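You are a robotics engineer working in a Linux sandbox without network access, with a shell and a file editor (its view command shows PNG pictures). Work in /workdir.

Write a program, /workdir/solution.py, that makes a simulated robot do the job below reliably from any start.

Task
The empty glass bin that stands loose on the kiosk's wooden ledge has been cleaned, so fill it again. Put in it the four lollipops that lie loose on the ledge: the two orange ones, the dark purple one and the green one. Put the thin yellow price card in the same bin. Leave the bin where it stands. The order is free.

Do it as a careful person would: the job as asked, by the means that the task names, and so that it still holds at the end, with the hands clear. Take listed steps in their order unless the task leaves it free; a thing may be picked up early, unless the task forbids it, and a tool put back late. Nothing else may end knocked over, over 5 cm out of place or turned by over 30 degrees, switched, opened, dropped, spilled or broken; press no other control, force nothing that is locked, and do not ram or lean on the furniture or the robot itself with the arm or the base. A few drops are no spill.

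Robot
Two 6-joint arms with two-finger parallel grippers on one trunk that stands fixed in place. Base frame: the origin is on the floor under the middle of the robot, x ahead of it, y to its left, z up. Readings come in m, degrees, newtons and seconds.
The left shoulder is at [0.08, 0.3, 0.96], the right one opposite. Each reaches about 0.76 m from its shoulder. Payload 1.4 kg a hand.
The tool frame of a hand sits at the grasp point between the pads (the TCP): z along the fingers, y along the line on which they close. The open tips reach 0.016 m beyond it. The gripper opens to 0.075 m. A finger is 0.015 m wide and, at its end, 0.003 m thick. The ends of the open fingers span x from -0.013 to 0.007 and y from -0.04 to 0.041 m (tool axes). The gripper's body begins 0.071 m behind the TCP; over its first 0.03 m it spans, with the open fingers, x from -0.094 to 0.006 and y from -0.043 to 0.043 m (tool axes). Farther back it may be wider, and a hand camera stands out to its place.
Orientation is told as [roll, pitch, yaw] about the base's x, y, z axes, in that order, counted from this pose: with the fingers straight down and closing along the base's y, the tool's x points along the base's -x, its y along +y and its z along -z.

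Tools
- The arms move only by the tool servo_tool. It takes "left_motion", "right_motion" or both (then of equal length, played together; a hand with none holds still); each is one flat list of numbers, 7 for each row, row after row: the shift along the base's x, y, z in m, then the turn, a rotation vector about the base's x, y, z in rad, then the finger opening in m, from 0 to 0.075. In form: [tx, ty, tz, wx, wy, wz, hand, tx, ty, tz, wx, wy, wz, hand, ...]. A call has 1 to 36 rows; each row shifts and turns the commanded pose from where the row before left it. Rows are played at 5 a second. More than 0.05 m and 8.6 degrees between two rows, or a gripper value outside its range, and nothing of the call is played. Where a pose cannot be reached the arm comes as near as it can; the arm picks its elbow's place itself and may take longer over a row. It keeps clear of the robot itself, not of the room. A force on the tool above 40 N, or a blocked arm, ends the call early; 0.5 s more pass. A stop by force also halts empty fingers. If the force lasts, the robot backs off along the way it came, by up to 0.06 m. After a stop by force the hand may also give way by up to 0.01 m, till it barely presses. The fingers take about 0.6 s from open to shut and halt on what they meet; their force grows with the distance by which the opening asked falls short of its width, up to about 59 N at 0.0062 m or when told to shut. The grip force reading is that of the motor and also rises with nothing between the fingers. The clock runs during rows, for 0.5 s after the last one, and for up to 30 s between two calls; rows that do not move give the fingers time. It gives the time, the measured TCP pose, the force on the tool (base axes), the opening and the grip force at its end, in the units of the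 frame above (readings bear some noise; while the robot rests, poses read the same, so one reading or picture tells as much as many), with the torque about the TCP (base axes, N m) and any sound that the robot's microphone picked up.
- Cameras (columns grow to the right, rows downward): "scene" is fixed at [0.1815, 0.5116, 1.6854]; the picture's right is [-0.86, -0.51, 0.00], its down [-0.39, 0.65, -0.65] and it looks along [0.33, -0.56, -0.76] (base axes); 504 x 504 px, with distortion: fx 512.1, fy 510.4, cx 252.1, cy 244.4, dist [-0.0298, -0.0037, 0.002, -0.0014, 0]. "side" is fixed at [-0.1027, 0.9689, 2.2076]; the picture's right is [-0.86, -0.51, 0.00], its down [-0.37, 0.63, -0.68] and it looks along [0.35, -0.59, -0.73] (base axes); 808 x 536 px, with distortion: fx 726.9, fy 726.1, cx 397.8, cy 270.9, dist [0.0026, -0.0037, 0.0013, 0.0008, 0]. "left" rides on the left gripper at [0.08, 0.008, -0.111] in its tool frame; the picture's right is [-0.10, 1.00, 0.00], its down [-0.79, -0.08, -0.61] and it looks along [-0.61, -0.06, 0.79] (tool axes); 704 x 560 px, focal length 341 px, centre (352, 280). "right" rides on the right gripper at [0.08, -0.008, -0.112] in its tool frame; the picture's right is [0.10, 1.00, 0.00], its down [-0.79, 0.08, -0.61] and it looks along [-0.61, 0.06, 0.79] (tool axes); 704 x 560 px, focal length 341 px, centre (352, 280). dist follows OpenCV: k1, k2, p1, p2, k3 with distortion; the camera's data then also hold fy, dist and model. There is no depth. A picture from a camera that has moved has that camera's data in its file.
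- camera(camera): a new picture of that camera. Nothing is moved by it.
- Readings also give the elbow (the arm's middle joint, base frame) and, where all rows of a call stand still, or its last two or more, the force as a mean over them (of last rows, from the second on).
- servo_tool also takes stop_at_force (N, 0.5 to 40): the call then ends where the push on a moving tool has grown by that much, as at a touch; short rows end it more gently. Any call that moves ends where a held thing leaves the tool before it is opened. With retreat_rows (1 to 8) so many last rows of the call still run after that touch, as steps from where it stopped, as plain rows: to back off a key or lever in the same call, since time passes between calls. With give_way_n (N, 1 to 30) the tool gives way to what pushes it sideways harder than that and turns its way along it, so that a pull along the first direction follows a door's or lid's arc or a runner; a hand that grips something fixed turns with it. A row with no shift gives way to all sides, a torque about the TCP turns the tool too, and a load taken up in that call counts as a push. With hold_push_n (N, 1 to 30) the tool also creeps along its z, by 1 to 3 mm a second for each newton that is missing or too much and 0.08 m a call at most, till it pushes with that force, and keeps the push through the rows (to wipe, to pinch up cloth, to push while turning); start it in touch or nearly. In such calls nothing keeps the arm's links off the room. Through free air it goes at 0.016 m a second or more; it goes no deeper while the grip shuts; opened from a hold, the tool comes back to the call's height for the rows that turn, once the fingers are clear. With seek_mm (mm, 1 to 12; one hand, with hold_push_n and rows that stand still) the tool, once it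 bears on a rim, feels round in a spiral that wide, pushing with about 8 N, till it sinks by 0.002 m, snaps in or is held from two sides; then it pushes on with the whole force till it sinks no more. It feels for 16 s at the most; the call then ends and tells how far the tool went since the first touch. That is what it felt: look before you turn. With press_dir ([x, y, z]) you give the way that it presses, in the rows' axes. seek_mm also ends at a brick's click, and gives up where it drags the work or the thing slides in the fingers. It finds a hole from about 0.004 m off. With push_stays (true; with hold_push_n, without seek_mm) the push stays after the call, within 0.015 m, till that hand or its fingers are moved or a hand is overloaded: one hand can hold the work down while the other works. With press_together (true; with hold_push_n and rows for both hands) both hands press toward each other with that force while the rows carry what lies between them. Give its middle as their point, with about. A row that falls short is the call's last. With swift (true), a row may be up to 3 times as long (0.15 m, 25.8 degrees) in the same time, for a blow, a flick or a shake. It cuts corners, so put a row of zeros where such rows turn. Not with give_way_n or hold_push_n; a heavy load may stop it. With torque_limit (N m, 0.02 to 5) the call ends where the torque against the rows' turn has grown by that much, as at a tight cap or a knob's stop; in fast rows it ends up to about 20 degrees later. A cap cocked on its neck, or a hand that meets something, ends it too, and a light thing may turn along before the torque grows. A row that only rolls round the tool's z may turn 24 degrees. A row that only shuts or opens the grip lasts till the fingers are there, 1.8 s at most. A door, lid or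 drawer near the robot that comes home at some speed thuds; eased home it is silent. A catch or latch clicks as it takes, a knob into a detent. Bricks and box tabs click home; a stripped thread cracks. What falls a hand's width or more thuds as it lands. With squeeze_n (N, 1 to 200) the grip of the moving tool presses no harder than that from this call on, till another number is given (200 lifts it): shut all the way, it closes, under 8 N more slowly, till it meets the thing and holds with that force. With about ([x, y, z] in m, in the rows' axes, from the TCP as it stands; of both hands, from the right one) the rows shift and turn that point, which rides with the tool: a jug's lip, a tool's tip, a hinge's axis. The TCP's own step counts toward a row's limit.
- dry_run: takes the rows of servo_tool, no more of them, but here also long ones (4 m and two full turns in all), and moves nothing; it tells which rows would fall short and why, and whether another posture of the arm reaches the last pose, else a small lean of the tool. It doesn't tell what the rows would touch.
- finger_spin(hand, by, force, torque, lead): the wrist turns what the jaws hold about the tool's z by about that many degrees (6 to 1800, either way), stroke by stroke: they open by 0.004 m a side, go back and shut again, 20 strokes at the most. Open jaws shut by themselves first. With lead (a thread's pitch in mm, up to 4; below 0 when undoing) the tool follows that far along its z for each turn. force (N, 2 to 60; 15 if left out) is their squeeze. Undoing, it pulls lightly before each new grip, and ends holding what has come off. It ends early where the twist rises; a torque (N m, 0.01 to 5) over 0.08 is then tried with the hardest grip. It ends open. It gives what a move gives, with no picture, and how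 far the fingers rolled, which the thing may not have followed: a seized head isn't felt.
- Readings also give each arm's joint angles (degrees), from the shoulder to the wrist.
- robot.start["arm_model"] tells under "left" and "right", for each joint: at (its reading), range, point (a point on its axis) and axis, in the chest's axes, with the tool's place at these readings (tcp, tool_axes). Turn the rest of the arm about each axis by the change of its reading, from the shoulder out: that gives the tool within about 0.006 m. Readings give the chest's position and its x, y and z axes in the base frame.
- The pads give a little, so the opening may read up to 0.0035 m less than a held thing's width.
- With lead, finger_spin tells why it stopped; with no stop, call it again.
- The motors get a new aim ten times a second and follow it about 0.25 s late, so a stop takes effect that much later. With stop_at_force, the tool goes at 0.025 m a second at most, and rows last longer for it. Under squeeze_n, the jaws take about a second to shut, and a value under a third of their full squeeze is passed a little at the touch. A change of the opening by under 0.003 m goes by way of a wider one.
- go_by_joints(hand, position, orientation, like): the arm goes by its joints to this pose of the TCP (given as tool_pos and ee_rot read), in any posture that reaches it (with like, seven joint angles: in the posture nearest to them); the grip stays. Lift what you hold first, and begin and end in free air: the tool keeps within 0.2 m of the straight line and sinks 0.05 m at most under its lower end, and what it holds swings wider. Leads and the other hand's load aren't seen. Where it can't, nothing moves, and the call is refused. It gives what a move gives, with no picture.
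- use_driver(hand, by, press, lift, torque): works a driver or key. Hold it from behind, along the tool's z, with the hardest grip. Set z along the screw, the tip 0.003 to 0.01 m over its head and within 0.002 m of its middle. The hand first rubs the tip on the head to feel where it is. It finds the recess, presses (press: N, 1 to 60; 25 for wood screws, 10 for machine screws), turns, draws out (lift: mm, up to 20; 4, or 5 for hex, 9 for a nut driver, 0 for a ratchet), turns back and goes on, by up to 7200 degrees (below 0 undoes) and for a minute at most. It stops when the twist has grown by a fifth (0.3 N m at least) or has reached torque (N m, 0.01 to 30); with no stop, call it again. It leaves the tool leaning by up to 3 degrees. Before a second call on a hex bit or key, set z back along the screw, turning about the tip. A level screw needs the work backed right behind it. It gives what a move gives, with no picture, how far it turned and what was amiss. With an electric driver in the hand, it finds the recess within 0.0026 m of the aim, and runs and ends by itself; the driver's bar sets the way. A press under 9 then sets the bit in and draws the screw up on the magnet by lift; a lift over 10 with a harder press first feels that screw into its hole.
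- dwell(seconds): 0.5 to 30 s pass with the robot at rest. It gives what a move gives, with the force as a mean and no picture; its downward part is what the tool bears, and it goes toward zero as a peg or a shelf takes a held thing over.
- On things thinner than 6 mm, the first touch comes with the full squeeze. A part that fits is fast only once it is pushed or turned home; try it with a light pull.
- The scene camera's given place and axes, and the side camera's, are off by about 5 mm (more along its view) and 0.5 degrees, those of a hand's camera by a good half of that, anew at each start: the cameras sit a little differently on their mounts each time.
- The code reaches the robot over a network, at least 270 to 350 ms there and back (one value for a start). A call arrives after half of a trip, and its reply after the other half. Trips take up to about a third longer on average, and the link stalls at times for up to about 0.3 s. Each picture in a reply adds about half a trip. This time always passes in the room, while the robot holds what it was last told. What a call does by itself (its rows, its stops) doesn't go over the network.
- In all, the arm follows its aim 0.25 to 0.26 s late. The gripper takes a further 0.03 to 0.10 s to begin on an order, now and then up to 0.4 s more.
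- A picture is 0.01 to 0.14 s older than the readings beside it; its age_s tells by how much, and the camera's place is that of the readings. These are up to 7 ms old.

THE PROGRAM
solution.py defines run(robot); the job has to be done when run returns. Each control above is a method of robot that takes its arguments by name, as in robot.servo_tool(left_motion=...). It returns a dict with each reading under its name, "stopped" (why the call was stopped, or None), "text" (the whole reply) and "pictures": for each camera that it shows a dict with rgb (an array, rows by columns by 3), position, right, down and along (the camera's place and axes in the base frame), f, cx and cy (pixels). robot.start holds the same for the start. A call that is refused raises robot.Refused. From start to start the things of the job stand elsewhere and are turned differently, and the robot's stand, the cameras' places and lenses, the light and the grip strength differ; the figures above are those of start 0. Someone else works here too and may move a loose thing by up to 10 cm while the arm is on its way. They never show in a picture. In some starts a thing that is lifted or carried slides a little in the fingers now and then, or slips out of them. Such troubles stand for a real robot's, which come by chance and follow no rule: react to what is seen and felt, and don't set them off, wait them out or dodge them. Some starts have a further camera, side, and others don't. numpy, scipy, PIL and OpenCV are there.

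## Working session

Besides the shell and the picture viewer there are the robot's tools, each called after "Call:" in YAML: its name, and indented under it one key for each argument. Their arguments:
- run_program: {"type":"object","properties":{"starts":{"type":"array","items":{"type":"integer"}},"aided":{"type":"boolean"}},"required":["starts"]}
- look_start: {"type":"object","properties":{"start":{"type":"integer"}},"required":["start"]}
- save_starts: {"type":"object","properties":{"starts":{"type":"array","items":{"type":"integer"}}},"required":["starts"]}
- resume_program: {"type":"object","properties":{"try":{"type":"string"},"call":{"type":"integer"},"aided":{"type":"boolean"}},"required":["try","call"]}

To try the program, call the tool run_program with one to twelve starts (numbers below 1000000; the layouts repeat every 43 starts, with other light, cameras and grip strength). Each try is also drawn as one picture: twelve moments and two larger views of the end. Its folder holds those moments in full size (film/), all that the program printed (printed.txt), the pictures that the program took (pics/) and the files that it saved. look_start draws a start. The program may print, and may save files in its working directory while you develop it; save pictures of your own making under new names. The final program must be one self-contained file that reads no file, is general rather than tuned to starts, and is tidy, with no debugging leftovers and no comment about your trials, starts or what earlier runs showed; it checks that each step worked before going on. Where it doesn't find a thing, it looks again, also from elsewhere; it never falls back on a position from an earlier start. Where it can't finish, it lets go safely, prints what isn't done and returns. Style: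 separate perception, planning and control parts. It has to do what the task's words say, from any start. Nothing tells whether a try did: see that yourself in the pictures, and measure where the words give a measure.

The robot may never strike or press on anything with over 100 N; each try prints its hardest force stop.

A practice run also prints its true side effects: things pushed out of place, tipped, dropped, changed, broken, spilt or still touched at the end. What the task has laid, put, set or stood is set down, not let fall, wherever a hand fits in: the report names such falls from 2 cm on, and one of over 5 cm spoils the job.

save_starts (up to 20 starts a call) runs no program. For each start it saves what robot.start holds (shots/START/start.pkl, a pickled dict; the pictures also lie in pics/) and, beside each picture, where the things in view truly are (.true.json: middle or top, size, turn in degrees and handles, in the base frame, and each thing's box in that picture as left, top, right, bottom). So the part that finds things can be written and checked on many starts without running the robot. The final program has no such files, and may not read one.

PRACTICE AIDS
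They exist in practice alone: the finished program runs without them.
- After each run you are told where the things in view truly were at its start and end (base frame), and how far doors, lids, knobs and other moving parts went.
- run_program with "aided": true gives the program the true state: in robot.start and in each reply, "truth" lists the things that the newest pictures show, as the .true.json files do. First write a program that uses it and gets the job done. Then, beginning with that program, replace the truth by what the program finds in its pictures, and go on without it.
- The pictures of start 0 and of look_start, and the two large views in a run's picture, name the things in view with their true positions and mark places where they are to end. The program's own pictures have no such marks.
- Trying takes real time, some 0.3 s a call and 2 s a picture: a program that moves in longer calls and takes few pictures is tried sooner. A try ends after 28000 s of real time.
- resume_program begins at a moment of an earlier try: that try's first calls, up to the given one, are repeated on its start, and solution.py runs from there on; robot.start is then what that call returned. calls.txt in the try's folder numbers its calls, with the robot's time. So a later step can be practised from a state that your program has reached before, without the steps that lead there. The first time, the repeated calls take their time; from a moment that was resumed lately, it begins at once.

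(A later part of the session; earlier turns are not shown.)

Call:
run_program:
  starts: [218,215,134,65,243,249,237,223,246,240]
  aided: true

```text
start 218: the program ran to its end; ended at 782 s after 338 calls; force stops 0; side effects: none; picture: runs/027_start218/film.png
truly, at the start (base frame, m): price card middle [0.583, -0.199, 0.931], turned -178.0 degrees; $ 250 glass bin top [0.565, 0.015, 0.934], turned -90.0 degrees; lollipop middle [0.565, 0.148, 0.939], turned -30.0 degrees; lollipop middle [0.584, 0.191, 0.939], turned -15.0 degrees; lollipop middle [0.627, -0.098, 0.939], turned -17.0 degrees; dotted lollipop middle [0.661, 0.2, 0.938], turned 0.0 degrees; taped note middle [0.497, -0.425, 0.878]; key fob middle [0.567, 0.291, 0.936], turned -125.0 degrees; chocolate wafer middle [0.557, -0.287, 0.957], turned -4.0 degrees; delivery note middle [0.602, 0.319, 0.93]; blue wafer carton middle [0.59, -0.289, 0.964], turned -94.0 degrees; brass door key middle [0.608, 0.308, 0.932], turned to -0.0 degrees (shut -35.0, open 100.0); delivery note middle [0.608, 0.326, 0.931]; steel door key middle [0.61, 0.317, 0.934], turned to 0.0 degrees (shut -35.0, open 100.0); sealed wafer carton middle [0.582, -0.399, 0.958], turned -94.0 degrees; mobile phone middle [0.6, 0.378, 0.935], turned -91.0 degrees
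truly, at the end (base frame, m): price card middle [0.582, 0.021, 0.962], turned -161.0 degrees; $ 250 glass bin top [0.565, 0.015, 0.934], turned -90.0 degrees; lollipop middle [0.578, 0.017, 0.943], turned 29.0 degrees; lollipop middle [0.601, 0.018, 0.943], turned -42.0 degrees; lollipop middle [0.57, 0.023, 0.947], turned -21.0 degrees; dotted lollipop middle [0.598, 0.01, 0.95], turned 73.0 degrees; wrapped toffee middle [0.556, -0.397, 1.038], turned 75.0 degrees; taped note middle [0.497, -0.425, 0.878]; wrapped toffee middle [0.565, -0.447, 1.038], turned -41.0 degrees; wrapped toffee middle [0.554, -0.484, 1.038], turned 56.0 degrees; wrapped toffee middle [0.558, -0.47, 1.07], turned -59.0 degrees; wrapped toffee middle [0.559, -0.473, 1.054], turned -46.0 degrees; wrapped bonbon middle [0.55, -0.426, 1.166], turned 101.0 degrees; wrapped toffee middle [0.574, -0.455, 1.054], turned 134.0 degrees; chocolate wafer middle [0.557, -0.287, 0.957], turned -4.0 degrees; wrapped bonbon middle [0.546, -0.389, 1.192], turned -95.0 degrees
truly, parts that move: brass door key turns from -35 (shut) to 100 (open) degrees: -0 at the start, -0 to -0 on the way, -0 at the end; steel door key turns from -35 (shut) to 100 (open) degrees: 0 at the start, 0 to 0 on the way, 0 at the end
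The lollipops and the card are in the bin.

start 215: the program ran to its end; ended at 832 s after 360 calls; force stops 0; side effects: none; picture: runs/027_start215/film.png
truly, at the start (base frame, m): price card middle [0.545, -0.235, 0.931], turned -90.0 degrees; $ 250 glass bin top [0.565, -0.035, 0.934], turned -90.0 degrees; lollipop middle [0.565, 0.098, 0.939], turned -30.0 degrees; lollipop middle [0.584, 0.141, 0.939], turned -15.0 degrees; lollipop middle [0.658, -0.175, 0.939], turned -93.0 degrees; dotted lollipop middle [0.668, 0.135, 0.939], turned -60.0 degrees; chocolate wafer middle [0.557, -0.337, 0.941], turned -4.0 degrees; chocolate wafer middle [0.557, -0.337, 0.957], turned -4.0 degrees; key fob middle [0.567, 0.241, 0.936], turned -125.0 degrees; taped note middle [0.497, -0.475, 0.878]; mobile phone middle [0.6, 0.328, 0.935], turned -91.0 degrees; delivery note middle [0.602, 0.269, 0.93]; delivery note middle [0.608, 0.276, 0.931]; blue wafer carton middle [0.59, -0.339, 0.964], turned -94.0 degrees; brass door key middle [0.608, 0.258, 0.932], turned to -0.0 degrees (shut -35.0, open 100.0); steel door key middle [0.61, 0.267, 0.934], turned to 0.0 degrees (shut -35.0, open 100.0)
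truly, at the end (base frame, m): price card middle [0.582, -0.05, 0.964], turned -91.0 degrees; $ 250 glass bin top [0.565, -0.035, 0.934], turned -90.0 degrees; lollipop middle [0.583, -0.031, 0.943], turned 26.0 degrees; lollipop middle [0.58, -0.02, 0.946], turned -17.0 degrees; lollipop middle [0.565, -0.058, 0.943], turned -156.0 degrees; dotted lollipop middle [0.612, -0.035, 0.948], turned -63.0 degrees; wrapped toffee middle [0.556, -0.447, 1.038], turned 75.0 degrees; taped note middle [0.497, -0.475, 0.878]; wrapped mint middle [0.546, 0.492, 1.039], turned 93.0 degrees; wrapped mint middle [0.556, 0.471, 1.021], turned 165.0 degrees; chocolate wafer middle [0.557, -0.337, 0.957], turned -4.0 degrees; wrapped mint middle [0.556, 0.482, 1.032], turned -127.0 degrees; chocolate wafer middle [0.557, -0.337, 0.941], turned -4.0 degrees; wrapped mint middle [0.546, 0.511, 1.028], turned 89.0 degrees; wrapped toffee middle [0.576, -0.443, 1.055], turned -20.0 degrees; wrapped mint middle [0.546, 0.492, 0.961], turned 93.0 degrees
truly, parts that move: brass door key turns from -35 (shut) to 100 (open) degrees: -0 at the start, -0 to -0 on the way, -0 at the end; steel door key turns from -35 (shut) to 100 (open) degrees: 0 at the start, 0 to 0 on the way, 0 at the end
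The lollipops and the card are in the bin.

start 134: the program ran to its end; ended at 738 s after 321 calls; force stops 0; side effects: none; picture: runs/027_start134/film.png
truly, at the start (base frame, m): price card middle [0.545, -0.185, 0.931], turned -90.0 degrees; $ 250 glass bin top [0.588, 0.003, 0.934], turned -5.0 degrees; lollipop middle [0.565, 0.148, 0.939], turned -30.0 degrees; lollipop middle [0.584, 0.191, 0.939], turned -15.0 degrees; lollipop middle [0.611, -0.191, 0.939], turned -79.0 degrees; dotted lollipop middle [0.659, 0.209, 0.938], turned -17.0 degrees; taped note middle [0.497, -0.425, 0.878]; chocolate wafer middle [0.557, -0.287, 0.941], turned -4.0 degrees; key fob middle [0.567, 0.291, 0.936], turned -125.0 degrees; chocolate wafer middle [0.557, -0.287, 0.957], turned -4.0 degrees; delivery note middle [0.602, 0.319, 0.93]; blue wafer carton middle [0.59, -0.289, 0.964], turned -94.0 degrees; brass door key middle [0.608, 0.308, 0.932], turned to -0.0 degrees (shut -35.0, open 100.0); delivery note middle [0.608, 0.326, 0.931]; steel door key middle [0.61, 0.317, 0.934], turned to 0.0 degrees (shut -35.0, open 100.0); sealed wafer carton middle [0.582, -0.399, 0.958], turned -94.0 degrees
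truly, at the end (base frame, m): price card middle [0.586, -0.014, 0.96], turned -73.0 degrees; $ 250 glass bin top [0.588, 0.003, 0.934], turned -5.0 degrees; lollipop middle [0.607, -0.018, 0.943], turned -65.0 degrees; lollipop middle [0.588, -0.046, 0.943], turned -28.0 degrees; lollipop middle [0.601, 0.052, 0.943], turned -22.0 degrees; dotted lollipop middle [0.628, -0.015, 0.943], turned -79.0 degrees; wrapped toffee middle [0.556, -0.397, 1.038], turned 75.0 degrees; taped note middle [0.497, -0.425, 0.878]; wrapped toffee middle [0.554, -0.484, 1.038], turned 56.0 degrees; wrapped toffee middle [0.565, -0.447, 1.038], turned -41.0 degrees; wrapped toffee middle [0.558, -0.47, 1.07], turned -59.0 degrees; wrapped toffee middle [0.559, -0.473, 1.054], turned -46.0 degrees; wrapped toffee middle [0.576, -0.393, 1.055], turned -20.0 degrees; wrapped toffee middle [0.58, -0.417, 1.052], turned 170.0 degrees; wrapped toffee middle [0.574, -0.455, 1.054], turned 134.0 degrees; wrapped bonbon middle [0.55, -0.426, 1.166], turned 101.0 degrees
truly, parts that move: brass door key turns from -35 (shut) to 100 (open) degrees: -0 at the start, -0 to -0 on the way, -0 at the end; steel door key turns from -35 (shut) to 100 (open) degrees: 0 at the start, 0 to 0 on the way, 0 at the end
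The lollipops and the card are in the bin.

start 65: the program ran to its end; ended at 836 s after 359 calls; force stops 0; side effects: none; picture: runs/027_start65/film.png
truly, at the start (base frame, m): price card middle [0.624, -0.138, 0.931], turned 178.0 degrees; $ 250 glass bin top [0.641, 0.045, 0.934], turned 176.0 degrees; lollipop middle [0.615, 0.198, 0.939], turned -30.0 degrees; lollipop middle [0.634, 0.241, 0.939], turned -15.0 degrees; lollipop middle [0.643, -0.068, 0.939], turned -2.0 degrees; dotted lollipop middle [0.708, 0.211, 0.939], turned 43.0 degrees; taped note middle [0.547, -0.375, 0.878]; key fob middle [0.617, 0.341, 0.936], turned -125.0 degrees; chocolate wafer middle [0.607, -0.237, 0.941], turned -4.0 degrees; chocolate wafer middle [0.607, -0.237, 0.957], turned -4.0 degrees; sealed wafer carton middle [0.632, -0.349, 0.958], turned -94.0 degrees; wrapped toffee middle [0.606, -0.347, 1.038], turned 75.0 degrees; blue wafer carton middle [0.64, -0.239, 0.964], turned -94.0 degrees; delivery note middle [0.652, 0.369, 0.93]; brass door key middle [0.658, 0.358, 0.932], turned to -0.0 degrees (shut -35.0, open 100.0); steel door key middle [0.66, 0.367, 0.934], turned to 0.0 degrees (shut -35.0, open 100.0)
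truly, at the end (base frame, m): price card middle [0.644, 0.075, 0.961], turned -94.0 degrees; $ 250 glass bin top [0.647, 0.043, 0.934], turned 179.0 degrees; lollipop middle [0.669, 0.022, 0.943], turned -59.0 degrees; lollipop middle [0.693, 0.038, 0.943], turned -82.0 degrees; lollipop middle [0.65, 0.022, 0.947], turned -18.0 degrees; dotted lollipop middle [0.652, 0.068, 0.956], turned 6.0 degrees; taped note middle [0.547, -0.375, 0.878]; wrapped toffee middle [0.606, -0.347, 1.038], turned 75.0 degrees; wrapped toffee middle [0.604, -0.434, 1.038], turned 56.0 degrees; wrapped toffee middle [0.608, -0.42, 1.07], turned -59.0 degrees; wrapped toffee middle [0.609, -0.423, 1.054], turned -46.0 degrees; wrapped toffee middle [0.615, -0.397, 1.038], turned -41.0 degrees; wrapped bonbon middle [0.6, -0.376, 1.166], turned 101.0 degrees; wrapped toffee middle [0.624, -0.405, 1.054], turned 134.0 degrees; wrapped toffee middle [0.626, -0.343, 1.055], turned -20.0 degrees; wrapped toffee middle [0.63, -0.367, 1.052], turned 170.0 degrees
truly, parts that move: brass door key turns from -35 (shut) to 100 (open) degrees: -0 at the start, -0 to -0 on the way, -0 at the end; steel door key turns from -35 (shut) to 100 (open) degrees: 0 at the start, 0 to 0 on the way, 0 at the end
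The lollipops and the card are in the bin.

start 243: the program ran to its end; ended at 1014 s after 426 calls; force stops 0; side effects: none; picture: runs/027_start243/film.png
truly, at the start (base frame, m): price card middle [0.586, -0.216, 0.931], turned 83.0 degrees; $ 250 glass bin top [0.654, -0.054, 0.934], turned 89.0 degrees; lollipop middle [0.615, 0.098, 0.939], turned -30.0 degrees; lollipop middle [0.634, 0.141, 0.939], turned -15.0 degrees; lollipop middle [0.676, -0.184, 0.939], turned -84.0 degrees; dotted lollipop middle [0.71, 0.146, 0.938], turned -9.0 degrees; chocolate wafer middle [0.607, -0.337, 0.941], turned -4.0 degrees; chocolate wafer middle [0.607, -0.337, 0.957], turned -4.0 degrees; taped note middle [0.547, -0.475, 0.878]; key fob middle [0.617, 0.241, 0.936], turned -125.0 degrees; mobile phone middle [0.65, 0.328, 0.935], turned -91.0 degrees; blue wafer carton middle [0.64, -0.339, 0.964], turned -94.0 degrees; delivery note middle [0.652, 0.269, 0.93]; delivery note middle [0.658, 0.276, 0.931]; brass door key middle [0.658, 0.258, 0.932], turned to -0.0 degrees (shut -35.0, open 100.0); steel door key middle [0.66, 0.267, 0.934], turned to 0.0 degrees (shut -35.0, open 100.0)
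truly, at the end (base frame, m): price card middle [0.645, -0.029, 0.962], turned 179.0 degrees; $ 250 glass bin top [0.654, -0.054, 0.934], turned 89.0 degrees; lollipop middle [0.68, -0.055, 0.943], turned -36.0 degrees; lollipop middle [0.662, -0.071, 0.943], turned -25.0 degrees; lollipop middle [0.715, -0.056, 0.944], turned -87.0 degrees; dotted lollipop middle [0.681, -0.096, 0.943], turned -17.0 degrees; taped note middle [0.547, -0.475, 0.878]; wrapped toffee middle [0.606, -0.447, 1.038], turned 75.0 degrees; wrapped mint middle [0.596, 0.492, 1.039], turned 93.0 degrees; chocolate wafer middle [0.607, -0.337, 0.957], turned -4.0 degrees; wrapped mint middle [0.606, 0.471, 1.021], turned 165.0 degrees; wrapped mint middle [0.606, 0.482, 1.032], turned -127.0 degrees; chocolate wafer middle [0.607, -0.337, 0.941], turned -4.0 degrees; wrapped mint middle [0.596, 0.492, 0.961], turned 93.0 degrees; lollipop middle [0.628, 0.501, 1.114], turned 48.0 degrees; wrapped toffee middle [0.626, -0.443, 1.055], turned -20.0 degrees
truly, parts that move: brass door key turns from -35 (shut) to 100 (open) degrees: -0 at the start, -0 to -0 on the way, -0 at the end; steel door key turns from -35 (shut) to 100 (open) degrees: 0 at the start, 0 to 0 on the way, 0 at the end
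Setback: the card isn't under the fingertips.
The lollipops and the card are in the bin.

start 249: the program ran to its end; ended at 856 s after 380 calls; force stops 0; side effects: none; picture: runs/027_start249/film.png
truly, at the start (base frame, m): price card middle [0.595, -0.235, 0.931], turned -90.0 degrees; $ 250 glass bin top [0.642, -0.067, 0.934], turned -97.0 degrees; lollipop middle [0.615, 0.098, 0.939], turned -30.0 degrees; lollipop middle [0.634, 0.141, 0.939], turned -15.0 degrees; lollipop middle [0.66, -0.202, 0.939], turned -90.0 degrees; dotted lollipop middle [0.711, 0.15, 0.938], turned 0.0 degrees; chocolate wafer middle [0.607, -0.337, 0.941], turned -4.0 degrees; chocolate wafer middle [0.607, -0.337, 0.957], turned -4.0 degrees; taped note middle [0.547, -0.475, 0.878]; key fob middle [0.617, 0.241, 0.936], turned -125.0 degrees; blue wafer carton middle [0.64, -0.339, 0.964], turned -94.0 degrees; mobile phone middle [0.65, 0.328, 0.935], turned -91.0 degrees; delivery note middle [0.652, 0.269, 0.93]; delivery note middle [0.658, 0.276, 0.931]; brass door key middle [0.658, 0.258, 0.932], turned to -0.0 degrees (shut -35.0, open 100.0); steel door key middle [0.66, 0.267, 0.934], turned to 0.0 degrees (shut -35.0, open 100.0)
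truly, at the end (base frame, m): price card middle [0.643, -0.039, 0.956], turned -7.0 degrees; $ 250 glass bin top [0.642, -0.067, 0.934], turned -98.0 degrees; lollipop middle [0.668, -0.074, 0.943], turned -36.0 degrees; lollipop middle [0.636, -0.104, 0.943], turned -2.0 degrees; lollipop middle [0.635, -0.071, 0.943], turned -30.0 degrees; dotted lollipop middle [0.665, -0.101, 0.943], turned -23.0 degrees; taped note middle [0.547, -0.475, 0.878]; wrapped toffee middle [0.606, -0.447, 1.038], turned 75.0 degrees; wrapped mint middle [0.596, 0.492, 1.039], turned 93.0 degrees; wrapped mint middle [0.606, 0.471, 1.021], turned 165.0 degrees; chocolate wafer middle [0.607, -0.337, 0.957], turned -4.0 degrees; wrapped mint middle [0.606, 0.482, 1.032], turned -127.0 degrees; wrapped mint middle [0.596, 0.511, 1.028], turned 89.0 degrees; chocolate wafer middle [0.607, -0.337, 0.941], turned -4.0 degrees; wrapped mint middle [0.596, 0.492, 0.961], turned 93.0 degrees; lollipop middle [0.628, 0.501, 1.114], turned 48.0 degrees
truly, parts that move: brass door key turns from -35 (shut) to 100 (open) degrees: -0 at the start, -0 to -0 on the way, -0 at the end; steel door key turns from -35 (shut) to 100 (open) degrees: 0 at the start, 0 to 0 on the way, 0 at the end
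Setback: a move was stopped (stopped in row 5 (right hand): the held thing left the tool; the commanded pose is now the measured one).
The lollipops and the card are in the bin.

start 237: the program ran to its end; ended at 840 s after 363 calls; force stops 0; side effects: none; picture: runs/027_start237/film.png
truly, at the start (base frame, m): price card middle [0.624, -0.138, 0.931], turned 178.0 degrees; $ 250 glass bin top [0.641, 0.045, 0.934], turned 176.0 degrees; lollipop middle [0.615, 0.198, 0.939], turned -30.0 degrees; lollipop middle [0.634, 0.241, 0.939], turned -15.0 degrees; lollipop middle [0.643, -0.068, 0.939], turned -2.0 degrees; dotted lollipop middle [0.708, 0.211, 0.939], turned 43.0 degrees; taped note middle [0.547, -0.375, 0.878]; key fob middle [0.617, 0.341, 0.936], turned -125.0 degrees; chocolate wafer middle [0.607, -0.237, 0.941], turned -4.0 degrees; chocolate wafer middle [0.607, -0.237, 0.957], turned -4.0 degrees; sealed wafer carton middle [0.632, -0.349, 0.958], turned -94.0 degrees; wrapped toffee middle [0.606, -0.347, 1.038], turned 75.0 degrees; blue wafer carton middle [0.64, -0.239, 0.964], turned -94.0 degrees; delivery note middle [0.652, 0.369, 0.93]; brass door key middle [0.658, 0.358, 0.932], turned to -0.0 degrees (shut -35.0, open 100.0); steel door key middle [0.66, 0.367, 0.934], turned to 0.0 degrees (shut -35.0, open 100.0)
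truly, at the end (base frame, m): price card middle [0.642, 0.067, 0.963], turned -100.0 degrees; $ 250 glass bin top [0.641, 0.045, 0.934], turned 177.0 degrees; lollipop middle [0.656, 0.015, 0.943], turned -55.0 degrees; lollipop middle [0.677, 0.02, 0.947], turned -73.0 degrees; lollipop middle [0.64, 0.008, 0.946], turned -25.0 degrees; dotted lollipop middle [0.653, 0.077, 0.943], turned 17.0 degrees; taped note middle [0.547, -0.375, 0.878]; wrapped toffee middle [0.606, -0.347, 1.038], turned 75.0 degrees; wrapped toffee middle [0.604, -0.434, 1.038], turned 56.0 degrees; wrapped toffee middle [0.608, -0.42, 1.07], turned -59.0 degrees; wrapped toffee middle [0.609, -0.423, 1.054], turned -46.0 degrees; wrapped toffee middle [0.615, -0.397, 1.038], turned -41.0 degrees; wrapped bonbon middle [0.6, -0.376, 1.166], turned 101.0 degrees; wrapped toffee middle [0.624, -0.405, 1.054], turned 134.0 degrees; wrapped toffee middle [0.626, -0.343, 1.055], turned -20.0 degrees; wrapped toffee middle [0.63, -0.367, 1.052], turned 170.0 degrees
truly, parts that move: brass door key turns from -35 (shut) to 100 (open) degrees: -0 at the start, -0 to -0 on the way, -0 at the end; steel door key turns from -35 (shut) to 100 (open) degrees: 0 at the start, 0 to 0 on the way, 0 at the end
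The lollipops and the card are in the bin.

start 223: the program ran to its end; ended at 866 s after 360 calls; force stops 0; side effects: none; picture: runs/027_start223/film.png
truly, at the start (base frame, m): price card middle [0.592, -0.166, 0.931], turned 86.0 degrees; $ 250 glass bin top [0.634, -0.002, 0.934], turned 72.0 degrees; lollipop middle [0.615, 0.148, 0.939], turned -30.0 degrees; lollipop middle [0.634, 0.191, 0.939], turned -15.0 degrees; lollipop middle [0.685, -0.19, 0.939], turned -74.0 degrees; dotted lollipop middle [0.683, 0.232, 0.939], turned 16.0 degrees; taped note middle [0.547, -0.425, 0.878]; chocolate wafer middle [0.607, -0.287, 0.941], turned -4.0 degrees; key fob middle [0.617, 0.291, 0.936], turned -125.0 degrees; chocolate wafer middle [0.607, -0.287, 0.957], turned -4.0 degrees; delivery note middle [0.652, 0.319, 0.93]; blue wafer carton middle [0.64, -0.289, 0.964], turned -94.0 degrees; brass door key middle [0.658, 0.308, 0.932], turned to -0.0 degrees (shut -35.0, open 100.0); delivery note middle [0.658, 0.326, 0.931]; sealed wafer carton middle [0.632, -0.399, 0.958], turned -94.0 degrees; steel door key middle [0.66, 0.317, 0.934], turned to 0.0 degrees (shut -35.0, open 100.0)
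truly, at the end (base frame, m): price card middle [0.629, 0.028, 0.967], turned 161.0 degrees; $ 250 glass bin top [0.634, -0.002, 0.934], turned 71.0 degrees; lollipop middle [0.659, -0.004, 0.943], turned 19.0 degrees; lollipop middle [0.652, 0.006, 0.947], turned -40.0 degrees; lollipop middle [0.67, -0.013, 0.957], turned -77.0 degrees; dotted lollipop middle [0.638, 0.001, 0.95], turned -12.0 degrees; taped note middle [0.547, -0.425, 0.878]; wrapped toffee middle [0.606, -0.397, 1.038], turned 75.0 degrees; wrapped toffee middle [0.604, -0.484, 1.038], turned 56.0 degrees; wrapped toffee middle [0.615, -0.447, 1.038], turned -41.0 degrees; wrapped toffee middle [0.608, -0.47, 1.07], turned -59.0 degrees; wrapped toffee middle [0.609, -0.473, 1.054], turned -46.0 degrees; wrapped toffee middle [0.626, -0.393, 1.055], turned -20.0 degrees; wrapped bonbon middle [0.6, -0.426, 1.166], turned 101.0 degrees; wrapped toffee middle [0.624, -0.455, 1.054], turned 134.0 degrees; wrapped toffee middle [0.63, -0.417, 1.052], turned 170.0 degrees
truly, parts that move: brass door key turns from -35 (shut) to 100 (open) degrees: -0 at the start, -0 to -0 on the way, -0 at the end; steel door key turns from -35 (shut) to 100 (open) degrees: 0 at the start, 0 to 0 on the way, 0 at the end
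Trying again: the bin isn't where it was.
The lollipops and the card are in the bin.

start 246: the program ran to its end; ended at 738 s after 321 calls; force stops 0; side effects: none; picture: runs/027_start246/film.png
truly, at the start (base frame, m): price card middle [0.598, -0.177, 0.931], turned -178.0 degrees; $ 250 glass bin top [0.628, 0.008, 0.934], turned -93.0 degrees; lollipop middle [0.615, 0.148, 0.939], turned -30.0 degrees; lollipop middle [0.634, 0.191, 0.939], turned -15.0 degrees; lollipop middle [0.641, -0.096, 0.939], turned 18.0 degrees; dotted lollipop middle [0.707, 0.147, 0.938], turned 12.0 degrees; taped note middle [0.547, -0.425, 0.878]; chocolate wafer middle [0.607, -0.287, 0.941], turned -4.0 degrees; key fob middle [0.617, 0.291, 0.936], turned -125.0 degrees; chocolate wafer middle [0.607, -0.287, 0.957], turned -4.0 degrees; delivery note middle [0.652, 0.319, 0.93]; blue wafer carton middle [0.64, -0.289, 0.964], turned -94.0 degrees; brass door key middle [0.658, 0.308, 0.932], turned to -0.0 degrees (shut -35.0, open 100.0); sealed wafer carton middle [0.632, -0.399, 0.958], turned -94.0 degrees; delivery note middle [0.658, 0.326, 0.931]; steel door key middle [0.66, 0.317, 0.934], turned to 0.0 degrees (shut -35.0, open 100.0)
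truly, at the end (base frame, m): price card middle [0.653, -0.007, 0.956], turned -173.0 degrees; $ 250 glass bin top [0.628, 0.008, 0.934], turned -93.0 degrees; lollipop middle [0.655, 0.015, 0.943], turned 37.0 degrees; lollipop middle [0.614, 0.005, 0.943], turned 28.0 degrees; lollipop middle [0.655, 0.036, 0.945], turned -18.0 degrees; dotted lollipop middle [0.639, 0.021, 0.948], turned 6.0 degrees; taped note middle [0.547, -0.425, 0.878]; wrapped toffee middle [0.606, -0.397, 1.038], turned 75.0 degrees; wrapped toffee middle [0.604, -0.484, 1.038], turned 56.0 degrees; wrapped toffee middle [0.615, -0.447, 1.038], turned -41.0 degrees; wrapped toffee middle [0.608, -0.47, 1.07], turned -59.0 degrees; wrapped toffee middle [0.609, -0.473, 1.054], turned -46.0 degrees; wrapped toffee middle [0.626, -0.393, 1.055], turned -20.0 degrees; wrapped bonbon middle [0.6, -0.426, 1.166], turned 101.0 degrees; chocolate wafer middle [0.607, -0.287, 0.957], turned -4.0 degrees; wrapped bonbon middle [0.596, -0.389, 1.192], turned -95.0 degrees
truly, parts that move: brass door key turns from -35 (shut) to 100 (open) degrees: -0 at the start, -0 to -0 on the way, -0 at the end; steel door key turns from -35 (shut) to 100 (open) degrees: 0 at the start, 0 to 0 on the way, 0 at the end
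The lollipops and the card are in the bin.

start 240: the program ran to its end; ended at 795 s after 353 calls; force stops 0; side effects: none; picture: runs/027_start240/film.png
truly, at the start (base frame, m): price card middle [0.595, -0.235, 0.931], turned -90.0 degrees; $ 250 glass bin top [0.613, -0.018, 0.934], turned 91.0 degrees; lollipop middle [0.615, 0.098, 0.939], turned -30.0 degrees; lollipop middle [0.634, 0.141, 0.939], turned -15.0 degrees; lollipop middle [0.637, -0.161, 0.939], turned 173.0 degrees; dotted lollipop middle [0.704, 0.159, 0.938], turned -3.0 degrees; chocolate wafer middle [0.607, -0.337, 0.957], turned -4.0 degrees; key fob middle [0.617, 0.241, 0.936], turned -125.0 degrees; taped note middle [0.547, -0.475, 0.878]; mobile phone middle [0.65, 0.328, 0.935], turned -91.0 degrees; delivery note middle [0.652, 0.269, 0.93]; blue wafer carton middle [0.64, -0.339, 0.964], turned -94.0 degrees; delivery note middle [0.658, 0.276, 0.931]; brass door key middle [0.658, 0.258, 0.932], turned to -0.0 degrees (shut -35.0, open 100.0); steel door key middle [0.66, 0.267, 0.934], turned to 0.0 degrees (shut -35.0, open 100.0); wrapped mint middle [0.606, 0.471, 0.943], turned 165.0 degrees
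truly, at the end (base frame, m): price card middle [0.617, 0.001, 0.956], turned 10.0 degrees; $ 250 glass bin top [0.613, -0.018, 0.934], turned 91.0 degrees; lollipop middle [0.633, -0.039, 0.943], turned 22.0 degrees; lollipop middle [0.636, -0.033, 0.946], turned -25.0 degrees; lollipop middle [0.615, 0.001, 0.943], turned 166.0 degrees; dotted lollipop middle [0.609, -0.036, 0.948], turned -12.0 degrees; wrapped toffee middle [0.606, -0.447, 1.038], turned 75.0 degrees; wrapped mint middle [0.596, 0.492, 1.039], turned 93.0 degrees; taped note middle [0.547, -0.475, 0.878]; wrapped mint middle [0.606, 0.471, 1.021], turned 165.0 degrees; wrapped mint middle [0.606, 0.482, 1.032], turned -127.0 degrees; chocolate wafer middle [0.607, -0.337, 0.957], turned -4.0 degrees; wrapped mint middle [0.596, 0.511, 1.028], turned 89.0 degrees; wrapped mint middle [0.596, 0.492, 0.961], turned 93.0 degrees; lollipop middle [0.628, 0.501, 1.114], turned 48.0 degrees; wrapped mint middle [0.602, 0.519, 1.017], turned 63.0 degrees
truly, parts that move: brass door key turns from -35 (shut) to 100 (open) degrees: -0 at the start, -0 to -0 on the way, -0 at the end; steel door key turns from -35 (shut) to 100 (open) degrees: 0 at the start, 0 to 0 on the way, 0 at the end
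The lollipops and the card are in the bin.
```

```bash
cd /workdir; ls; wc -l src/*.py; cat build.sh; ls runs | tail -15; df -h . | tail -1
```

```text
build.sh
dev
pics
runs
shots
solution.py
src
start0
v
  200 src/a_geometry.py
  184 src/b_views.py
  324 src/c_things.py
  425 src/d_plan.py
  163 src/e_control.py
  300 src/f_job.py
 1596 total
#!/bin/bash
cd /workdir; cat src/*.py dev/rec.py "$@" > solution.py; python -m py_compile solution.py; rm -rf __pycache__
026_start224
026_start226
026_start65
026_start94
026_start98
027_start134
027_start215
027_start218
027_start223
027_start237
027_start240
027_start243
027_start246
027_start249
027_start65
/dev/vda        252G  2.7G   79G   4% /
```

```bash
cd /workdir; cat src/a_geometry.py src/b_views.py
```

```text
"""Fill the loose glass bin on the kiosk's ledge with four lollipops and the price card.

Parts: geometry and kinematics, perception, planning, control, and the job itself.
Lengths are in m and poses are 4 x 4 matrices. Angles are in rad, except where a
hand's attitude is given as (azimuth, tilt, roll) in degrees.
"""
import itertools
from dataclasses import dataclass
from functools import cached_property

import cv2
import numpy as np
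from scipy.ndimage import maximum_filter
from scipy.spatial.transform import Rotation

HANDS = ("left", "right")
SIDE = {"left": 1.0, "right": -1.0}
WIDE_OPEN = 0.075


# ======================================================================================
# Geometry and kinematics
# ======================================================================================

UP = np.array([0.0, 0.0, 1.0])
FINGERS_DOWN = np.diag([-1.0, 1.0, -1.0])


def turn(axis, angle):
    """Rotation matrices about the axis 0, 1 or 2, for an array of angles."""
    angle = np.asarray(angle, float)
    i, j = (axis + 1) % 3, (axis + 2) % 3
    matrix = np.zeros(angle.shape + (3, 3))
    matrix[..., axis, axis] = 1.0
    matrix[..., i, i] = matrix[..., j, j] = np.cos(angle)
    matrix[..., j, i] = np.sin(angle)
    matrix[..., i, j] = -np.sin(angle)
    return matrix


def make_pose(rotation, position):
    rotation, position = np.asarray(rotation, float), np.asarray(position, float)
    pose = np.zeros(np.broadcast_shapes(rotation.shape[:-2], position.shape[:-1]) + (4, 4))
    pose[..., :3, :3], pose[..., :3, 3], pose[..., 3, 3] = rotation, position, 1.0
    return pose


def attitude(azimuth, tilt, roll=0.0):
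    """Fingers leaning `tilt` from straight down toward `azimuth`, rolled about themselves."""
    return (turn(2, np.radians(azimuth)) @ turn(1, -np.radians(tilt))
            @ FINGERS_DOWN @ turn(2, np.radians(roll)))


def place_points(pose, points):
    """Points (..., n, 3) given in a pose's frame, in the frame that the pose is given in."""
    pose = pose.astype(points.dtype)
    placed = pose[..., :3, :3] @ np.swapaxes(points, -1, -2)
    placed += pose[..., :3, 3:]
    return np.swapaxes(placed, -1, -2)


def in_frame(frame, points):
    """The reverse of `place_points`."""
    return place_points(np.linalg.inv(frame), points)


def shifted(pose, shift):
    return make_pose(pose[..., :3, :3], pose[..., :3, 3] + shift)


def nudged(pose, step):
    """The pose shifted by step[:3] and turned about its own origin by step[3:]."""
    return make_pose(Rotation.from_rotvec(step[3:]).as_matrix() @ pose[:3, :3], pose[:3, 3] + step[:3])


def step_between(start, end):
    """The step with which `nudged` takes one pose to the other."""
    spin = Rotation.from_matrix(end[:3, :3] @ start[:3, :3].T).as_rotvec()
    return np.concatenate([end[:3, 3] - start[:3, 3], spin])


def unit(vectors):
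    return vectors / np.maximum(np.linalg.norm(vectors, axis=-1, keepdims=True), 1e-12)


def heading(angle):
    angle = np.asarray(angle, float)
    return np.stack([np.cos(angle), np.sin(angle), np.zeros_like(angle)], -1)


def grid(*axes):
    """Every combination of the axes' values, one in each row."""
    return np.stack(np.meshgrid(*axes, indexing="ij"), -1).reshape(-1, len(axes))


def slope(function, at, step=1e-5):
    """The Jacobian of a function, by differences."""
    base = function(at)
    return np.stack([(function(at + step * axis) - base) / step for axis in np.eye(len(at))], -1)


def tool_reading(reply, hand):
    spin = Rotation.from_euler("xyz", reply[f"{hand}_ee_rot"], degrees=True).as_matrix()
    return make_pose(spin @ FINGERS_DOWN, reply[f"{hand}_tool_pos"])


def camera_reading(picture):
    axes = np.stack([picture["right"], picture["down"], picture["along"]], 1)
    return make_pose(Rotation.from_matrix(axes).as_matrix(), picture["position"])


class Arm:
    """One arm's kinematics, and how its true poses differ from the ones it reads.

    The joints are base yaw, shoulder, elbow bend, wrist pitch, wrist yaw and roll.
    `errors` holds six joint offsets, a shift and turn of the arm's base, and a shift
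    and turn of the camera on the hand. `levelling` squares the true poses with the ledge.
    """

    ERROR_SPREAD = np.concatenate([np.radians([1.0, 1.0, 1.0, 3.5, 3.5, 3.5]), [0.012] * 3,
                                   np.radians([0.5] * 3), [0.003] * 3, np.radians([0.3] * 3)])
    MOVING = [0, 1, 3, 4, 5, 6]
    LEAST_BEND = np.radians(12.0)

    def __init__(self, start, hand):
        model = start["arm_model"][hand]
        points = np.array(model["point"])[self.MOVING]
        tcp, tool_axes = np.array(model["tcp"]), np.array(model["tool_axes"])
        roll_axis = tool_axes[2]
        wrist = points[5] + roll_axis * (roll_axis @ (points[4] - points[5]))
        self.hand = hand
        self.base = np.array([*points[0, :2], points[1, 2]]) + start["chest position"]
        self.shoulder_out = np.linalg.norm(points[1, :2] - points[0, :2])
        self.links = np.linalg.norm(np.diff([points[1], points[2], points[3], wrist], axis=0), axis=1)
        self.tcp_from_wrist = tool_axes @ (tcp - wrist)
        self.errors, self.levelling = np.zeros(18), np.eye(4)
        self.mount = np.linalg.inv(tool_reading(start, hand)) @ camera_reading(start["pictures"][hand])

        upper, fore = unit(points[2] - points[1]), unit(points[3] - points[2])
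        self.elbow_zero = np.radians(model["at"][3]) - np.arccos(upper @ fore)
        given = make_pose(tool_axes.T, tcp + start["chest position"])
        axes = slope(lambda joints: step_between(given, self.pose(joints))[3:], self.joints(given)).T
        self.senses = np.sign((axes * np.array(model["axis"])[self.MOVING]).sum(1))
        self.zeros = self.joints(given) - self.senses * np.radians(model["at"])[self.MOVING]
        self.limits = np.sort((self.zeros + self.senses * np.radians(model["range"])[self.MOVING].T).T)
        self.limits[0] = np.radians([-90.0, 90.0])
        self.limits[2, 0] = self.LEAST_BEND

    def read(self, reply):
        return self.zeros + self.senses * np.radians(reply[f"{self.hand}_joint angles"])[self.MOVING]

    def skeleton(self, joints):
        """The elbow, the wrist's pitch joint and the wrist's middle, for joints (..., 6)."""
        lean = np.cumsum(joints[..., 1:4], -1) + [0.0, 0.0, self.elbow_zero]
        out = self.shoulder_out + np.cumsum(self.links * np.sin(lean), -1)
        rise = np.cumsum(self.links * np.cos(lean), -1)
        return self.base + out[..., None] * heading(joints[..., :1]) + rise[..., None] * UP

    def pose(self, joints):
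        pitch = joints[..., 1:4].sum(-1) + self.elbow_zero
        rotation = (turn(2, joints[..., 0]) @ turn(1, pitch)
                    @ turn(0, joints[..., 4]) @ turn(2, joints[..., 5]))
        return make_pose(rotation, self.skeleton(joints)[..., 2, :] + rotation @ self.tcp_from_wrist)

    def joints(self, pose):
        """Joint angles for poses (..., 4, 4); a pose too far away gets a straight elbow."""
        wrist = pose[..., :3, 3] - pose[..., :3, :3] @ self.tcp_from_wrist - self.base
        yaw = np.arctan2(wrist[..., 1], wrist[..., 0])
        local = turn(2, -yaw) @ pose[..., :3, :3]
        pitch = np.arctan2(local[..., 0, 2], local[..., 2, 2]) % (2 * np.pi)
        upper, fore, last = self.links
        out = np.hypot(wrist[..., 0], wrist[..., 1]) - self.shoulder_out - last * np.sin(pitch)
        rise = wrist[..., 2] - last * np.cos(pitch)
        bend = np.arccos(np.clip((out ** 2 + rise ** 2 - upper ** 2 - fore ** 2) / (2 * upper * fore), -1, 1))
        shoulder = np.arctan2(out, rise) - np.arctan2(fore * np.sin(bend), upper + fore * np.cos(bend))
        return np.stack([yaw, shoulder, bend, pitch - shoulder - bend - self.elbow_zero,
                         -np.arcsin(np.clip(local[..., 1, 2], -1, 1)),
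                         np.arctan2(local[..., 1, 0], local[..., 1, 1])], -1)

    def base_error(self, errors):
        rotation = Rotation.from_rotvec(errors[9:12]).as_matrix()
        return self.levelling @ make_pose(rotation, self.base + errors[6:9] - rotation @ self.base)

    def true_pose(self, joints, errors=None):
        """Where the tool truly is when the arm reads these joint angles."""
        errors = self.errors if errors is None else errors
        return self.base_error(errors) @ self.pose(joints + errors[:6])

    def true_mount(self, errors=None):
        return nudged(self.mount, (self.errors if errors is None else errors)[12:])

    def joints_for(self, pose):
        """The joint readings at which the tool truly has these poses."""
        return self.joints(np.linalg.inv(self.base_error(self.errors)) @ pose) - self.errors[:6]

    def slack(self, pose):
        """How far the joint nearest to its end stays from it, for true poses; below 0 out of reach."""
        joints = self.joints_for(pose)
        missing = np.linalg.norm((self.true_pose(joints) - pose)[..., :3, 3], axis=-1)
        return np.minimum(joints - self.limits[:, 0], self.limits[:, 1] - joints).min(-1) - 10 * missing


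# ======================================================================================
# Perception: pictures and self-calibration
# ======================================================================================

# Corners of one finger in the tool frame, with y counted outward from its pad.
FINGER = np.array([[0.006, 0.0, 0.016], [-0.005, 0.0, 0.016], [0.006, 0.003, 0.016], [-0.005, 0.003, 0.016],
                   [0.007, 0.0, -0.070], [0.007, 0.029, -0.062], [0.007, 0.029, -0.070],
                   [-0.090, 0.0, -0.062], [-0.090, 0.029, -0.062], [-0.090, 0.029, -0.070]])
FINGERTIP = np.array([0.0046, 0.0022, 0.016])
PALM = grid([-0.094, 0.008], [-0.05, 0.05], [-0.100, -0.061])


def finger_points(points, opening, side):
    """Points of one finger in the tool frame, for the finger on that side of y."""
    return (points + [0.0, opening / 2, 0.0]) * [1.0, side, 1.0]


class View:
    """A picture from a hand's camera, with the best estimate of where it was taken."""

    def __init__(self, picture, arm, opening):
        self.arm, self.opening = arm, opening
        self.rgb = np.ascontiguousarray(picture["rgb"])
        self.focal = float(picture["f"])
        self.centre = np.array([picture["cx"], picture["cy"]]) - 0.5
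        self.joints = arm.joints(camera_reading(picture) @ np.linalg.inv(arm.mount))
        self.wobble = np.zeros(6)
        self.locate()

    def predicted(self, errors):
        return self.arm.true_pose(self.joints, errors) @ self.arm.true_mount(errors)

    def locate(self):
        self.pose = nudged(self.predicted(self.arm.errors), self.wobble)
        self.tool = self.pose @ np.linalg.inv(self.arm.true_mount())
        self.clear = np.ones(self.rgb.shape[:2], np.uint8)
        for part in (finger_points(FINGER, self.opening, 1), finger_points(FINGER, self.opening, -1), PALM):
            corners = self.project(place_points(self.tool, part))[0]
            cv2.fillConvexPoly(self.clear, cv2.convexHull(corners.astype(np.int32)), 0)
        self.clear = cv2.erode(self.clear, np.ones((5, 5), np.uint8))

    @property
    def position(self):
        return self.pose[:3, 3]

    @cached_property
    def cues(self):
        return colour_cues(self.rgb)

    def project(self, points, pose=None):
        """Pixels and depths of points (..., 3)."""
        pose = self.pose if pose is None else pose
        local = (points - pose[:3, 3]) @ pose[:3, :3]
        depth = np.maximum(local[..., 2], 1e-3)
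        return self.centre + self.focal * local[..., :2] / depth[..., None], depth

    def rays(self, pixels):
        flat = (pixels - self.centre) / self.focal
        return unit(np.concatenate([flat, np.ones_like(flat[..., :1])], -1)) @ self.pose[:3, :3].T

    def sees(self, pixels):
        """1 where the pixel is in the picture and not behind the hand's own fingers."""
        return sample(self.clear, pixels, cv2.INTER_NEAREST).astype(np.float32)


def sample(image, pixels, how=cv2.INTER_LINEAR):
    """An image's values at pixels (..., 2); 0 outside it."""
    flat = np.clip(pixels.reshape(-1, 2), -1e4, 1e4).astype(np.float32)
    width = 4096
    padded = np.concatenate([flat, np.zeros((width - len(flat) % width, 2), np.float32)])
    values = cv2.remap(image, padded.reshape(-1, width, 2), None, how)
    return values.reshape((-1,) + image.shape[2:])[:len(flat)].reshape(pixels.shape[:-1] + image.shape[2:])


def landmarks(view):
    """Pixels and descriptors of the distinctive spots in a view."""
    grey = cv2.cvtColor(view.rgb, cv2.COLOR_RGB2GRAY)
    spots, codes = cv2.SIFT_create(1500, contrastThreshold=0.02).detectAndCompute(
        grey, cv2.erode(view.clear, np.ones((13, 13), np.uint8)))
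    return np.array([spot.pt for spot in spots]) - 0.25, np.sqrt(codes / (codes.sum(1, keepdims=True) + 1e-9))


def match_landmarks(codes_a, codes_b):
    """Indices of the spots that are clearly each other's best match."""
    distance = np.sqrt(np.maximum(2 - 2 * codes_a @ codes_b.T, 0))
    rows, best = np.arange(len(codes_a)), distance.argmin(1)
    mutual = distance.argmin(0)[best] == rows
    nearest = distance[rows, best]
    distance[rows, best] = np.inf
    good = mutual & (nearest < 0.75 * distance.min(1))
    return rows[good], best[good]


def find_fingertips(views):
    """The open fingertips (tool frame) with their pixels: they alone stay the same in all views."""
    stack = np.log(np.array([cv2.GaussianBlur(view.rgb, (0, 0), 0.7) for view in views], np.float32) + 12)
    light = stack.mean(-1, keepdims=True)
    change = np.sqrt((stack - light).var(0).sum(-1)) + 0.3 * light[..., 0].std(0)
    found = []
    for side in (1, -1):
        tip = finger_points(FINGERTIP, WIDE_OPEN, side)
        column, row = views[0].project(tip, views[0].arm.mount)[0].astype(int) - [28, 24]
        patch = change[row:row + 58, column:column + 56]
        still = (patch < (np.percentile(patch, 8) + np.median(patch)) / 2).astype(np.uint8)
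        labels = cv2.connectedComponents(cv2.morphologyEx(still, cv2.MORPH_OPEN, np.ones((3, 3))))[1]
        if labels[-1].any():
            rows, columns = np.nonzero(labels == np.bincount(labels[-1][labels[-1] > 0]).argmax())
            found.append((tip, np.array([column + columns[rows < rows.min() + 3].mean(), row + rows.min() - 0.5])))
    return found


class Calibration:
    """Finds both arms' errors from spots that are seen in several views."""

    WOBBLE = np.array([0.0008] * 3 + [np.radians(0.15)] * 3)

    def __init__(self, arms, views):
        self.arms, self.views = list(arms.values()), views
        self.fingertips = [find_fingertips([view for view in views if view.arm is arm]) for arm in self.arms]
        spots = [landmarks(view) for view in views]
        self.pairs = []
        for i, j in itertools.combinations(range(len(views)), 2):
            a, b = match_landmarks(spots[i][1], spots[j][1])
            if len(a) >= 10:
                self.pairs.append((i, j, spots[i][0][a], spots[j][0][b]))

    def solve(self):
        """Fits the errors; gives the share of matched spots that then agree."""
        for tolerance in np.repeat([0.05, 0.025, 0.012, 0.006, 0.003, 0.002], 3):
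            misses = self.improve(tolerance)
        return float(np.mean(np.abs(misses) < 0.004))

    def improve(self, tolerance):
        """One Gauss-Newton step on the arms' errors and each view's own small wobble."""
        count = len(self.views)
        hessian, gradient, misses = self.ray_equations(tolerance)
        to_poses = np.zeros((6 * count, 36 + 6 * count))
        to_poses[:, 36:] = np.eye(6 * count)
        for i, view in enumerate(self.views):
            first, now = 18 * self.arms.index(view.arm), view.predicted(view.arm.errors)
            to_poses[6 * i:6 * i + 6, first:first + 18] = slope(
                lambda errors: step_between(now, view.predicted(errors)), view.arm.errors)
        state = np.concatenate([arm.errors for arm in self.arms] + [view.wobble for view in self.views])
        stiffness = np.concatenate([Arm.ERROR_SPREAD] * 2 + [self.WOBBLE] * count) ** -2.0
        hessian = to_poses.T @ hessian @ to_poses + np.diag(stiffness)
        gradient = to_poses.T @ gradient + stiffness * state
        for k, arm in enumerate(self.arms):
            own = slice(18 * k, 18 * k + 18)
            for tip, pixel in self.fingertips[k]:
                def off(errors):
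                    return self.views[0].project(tip, arm.true_mount(errors))[0] - pixel
                miss, jacobian = off(arm.errors), slope(off, arm.errors)
                weight = 1 / (1 + miss @ miss / (1500 * tolerance) ** 2)
                hessian[own, own] += weight * jacobian.T @ jacobian
                gradient[own] += weight * jacobian.T @ miss
        state = state - np.linalg.solve(hessian, gradient)
        for k, arm in enumerate(self.arms):
            arm.errors = state[18 * k:18 * k + 18]
        for view, wobble in zip(self.views, state[36:].reshape(-1, 6)):
            view.wobble = wobble
            view.locate()
        return misses

    def ray_equations(self, tolerance):
        """Normal equations, in the views' poses, for the rays to one spot to meet."""
        size = 6 * len(self.views)
        hessian, gradient, misses = np.zeros((size, size)), np.zeros(size), []
        for i, j, pixels_a, pixels_b in self.pairs:
            a, b = self.views[i].rays(pixels_a), self.views[j].rays(pixels_b)
            baseline = self.views[j].position - self.views[i].position
            along = unit(baseline)
            normal, turn_a, turn_b = np.cross(a, b), np.cross(b, along), np.cross(along, a)
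            scale = np.sqrt((turn_a ** 2 + turn_b ** 2).sum(1) + 1e-4)
            miss = normal @ along / scale
            by_shift = (normal - np.outer(normal @ along, along)) / np.linalg.norm(baseline)
            jacobian = np.hstack([-by_shift, np.cross(a, turn_a), by_shift, np.cross(b, turn_b)]) / scale[:, None]
            weight = (1 + (miss / tolerance) ** 2) ** -2 / (2 * tolerance) ** 2
            both = np.r_[6 * i:6 * i + 6, 6 * j:6 * j + 6]
            hessian[np.ix_(both, both)] += jacobian.T @ (jacobian * weight[:, None])
            gradient[both] += jacobian.T @ (miss * weight)
            misses.append(miss)
        return hessian, gradient, np.concatenate(misses)
```

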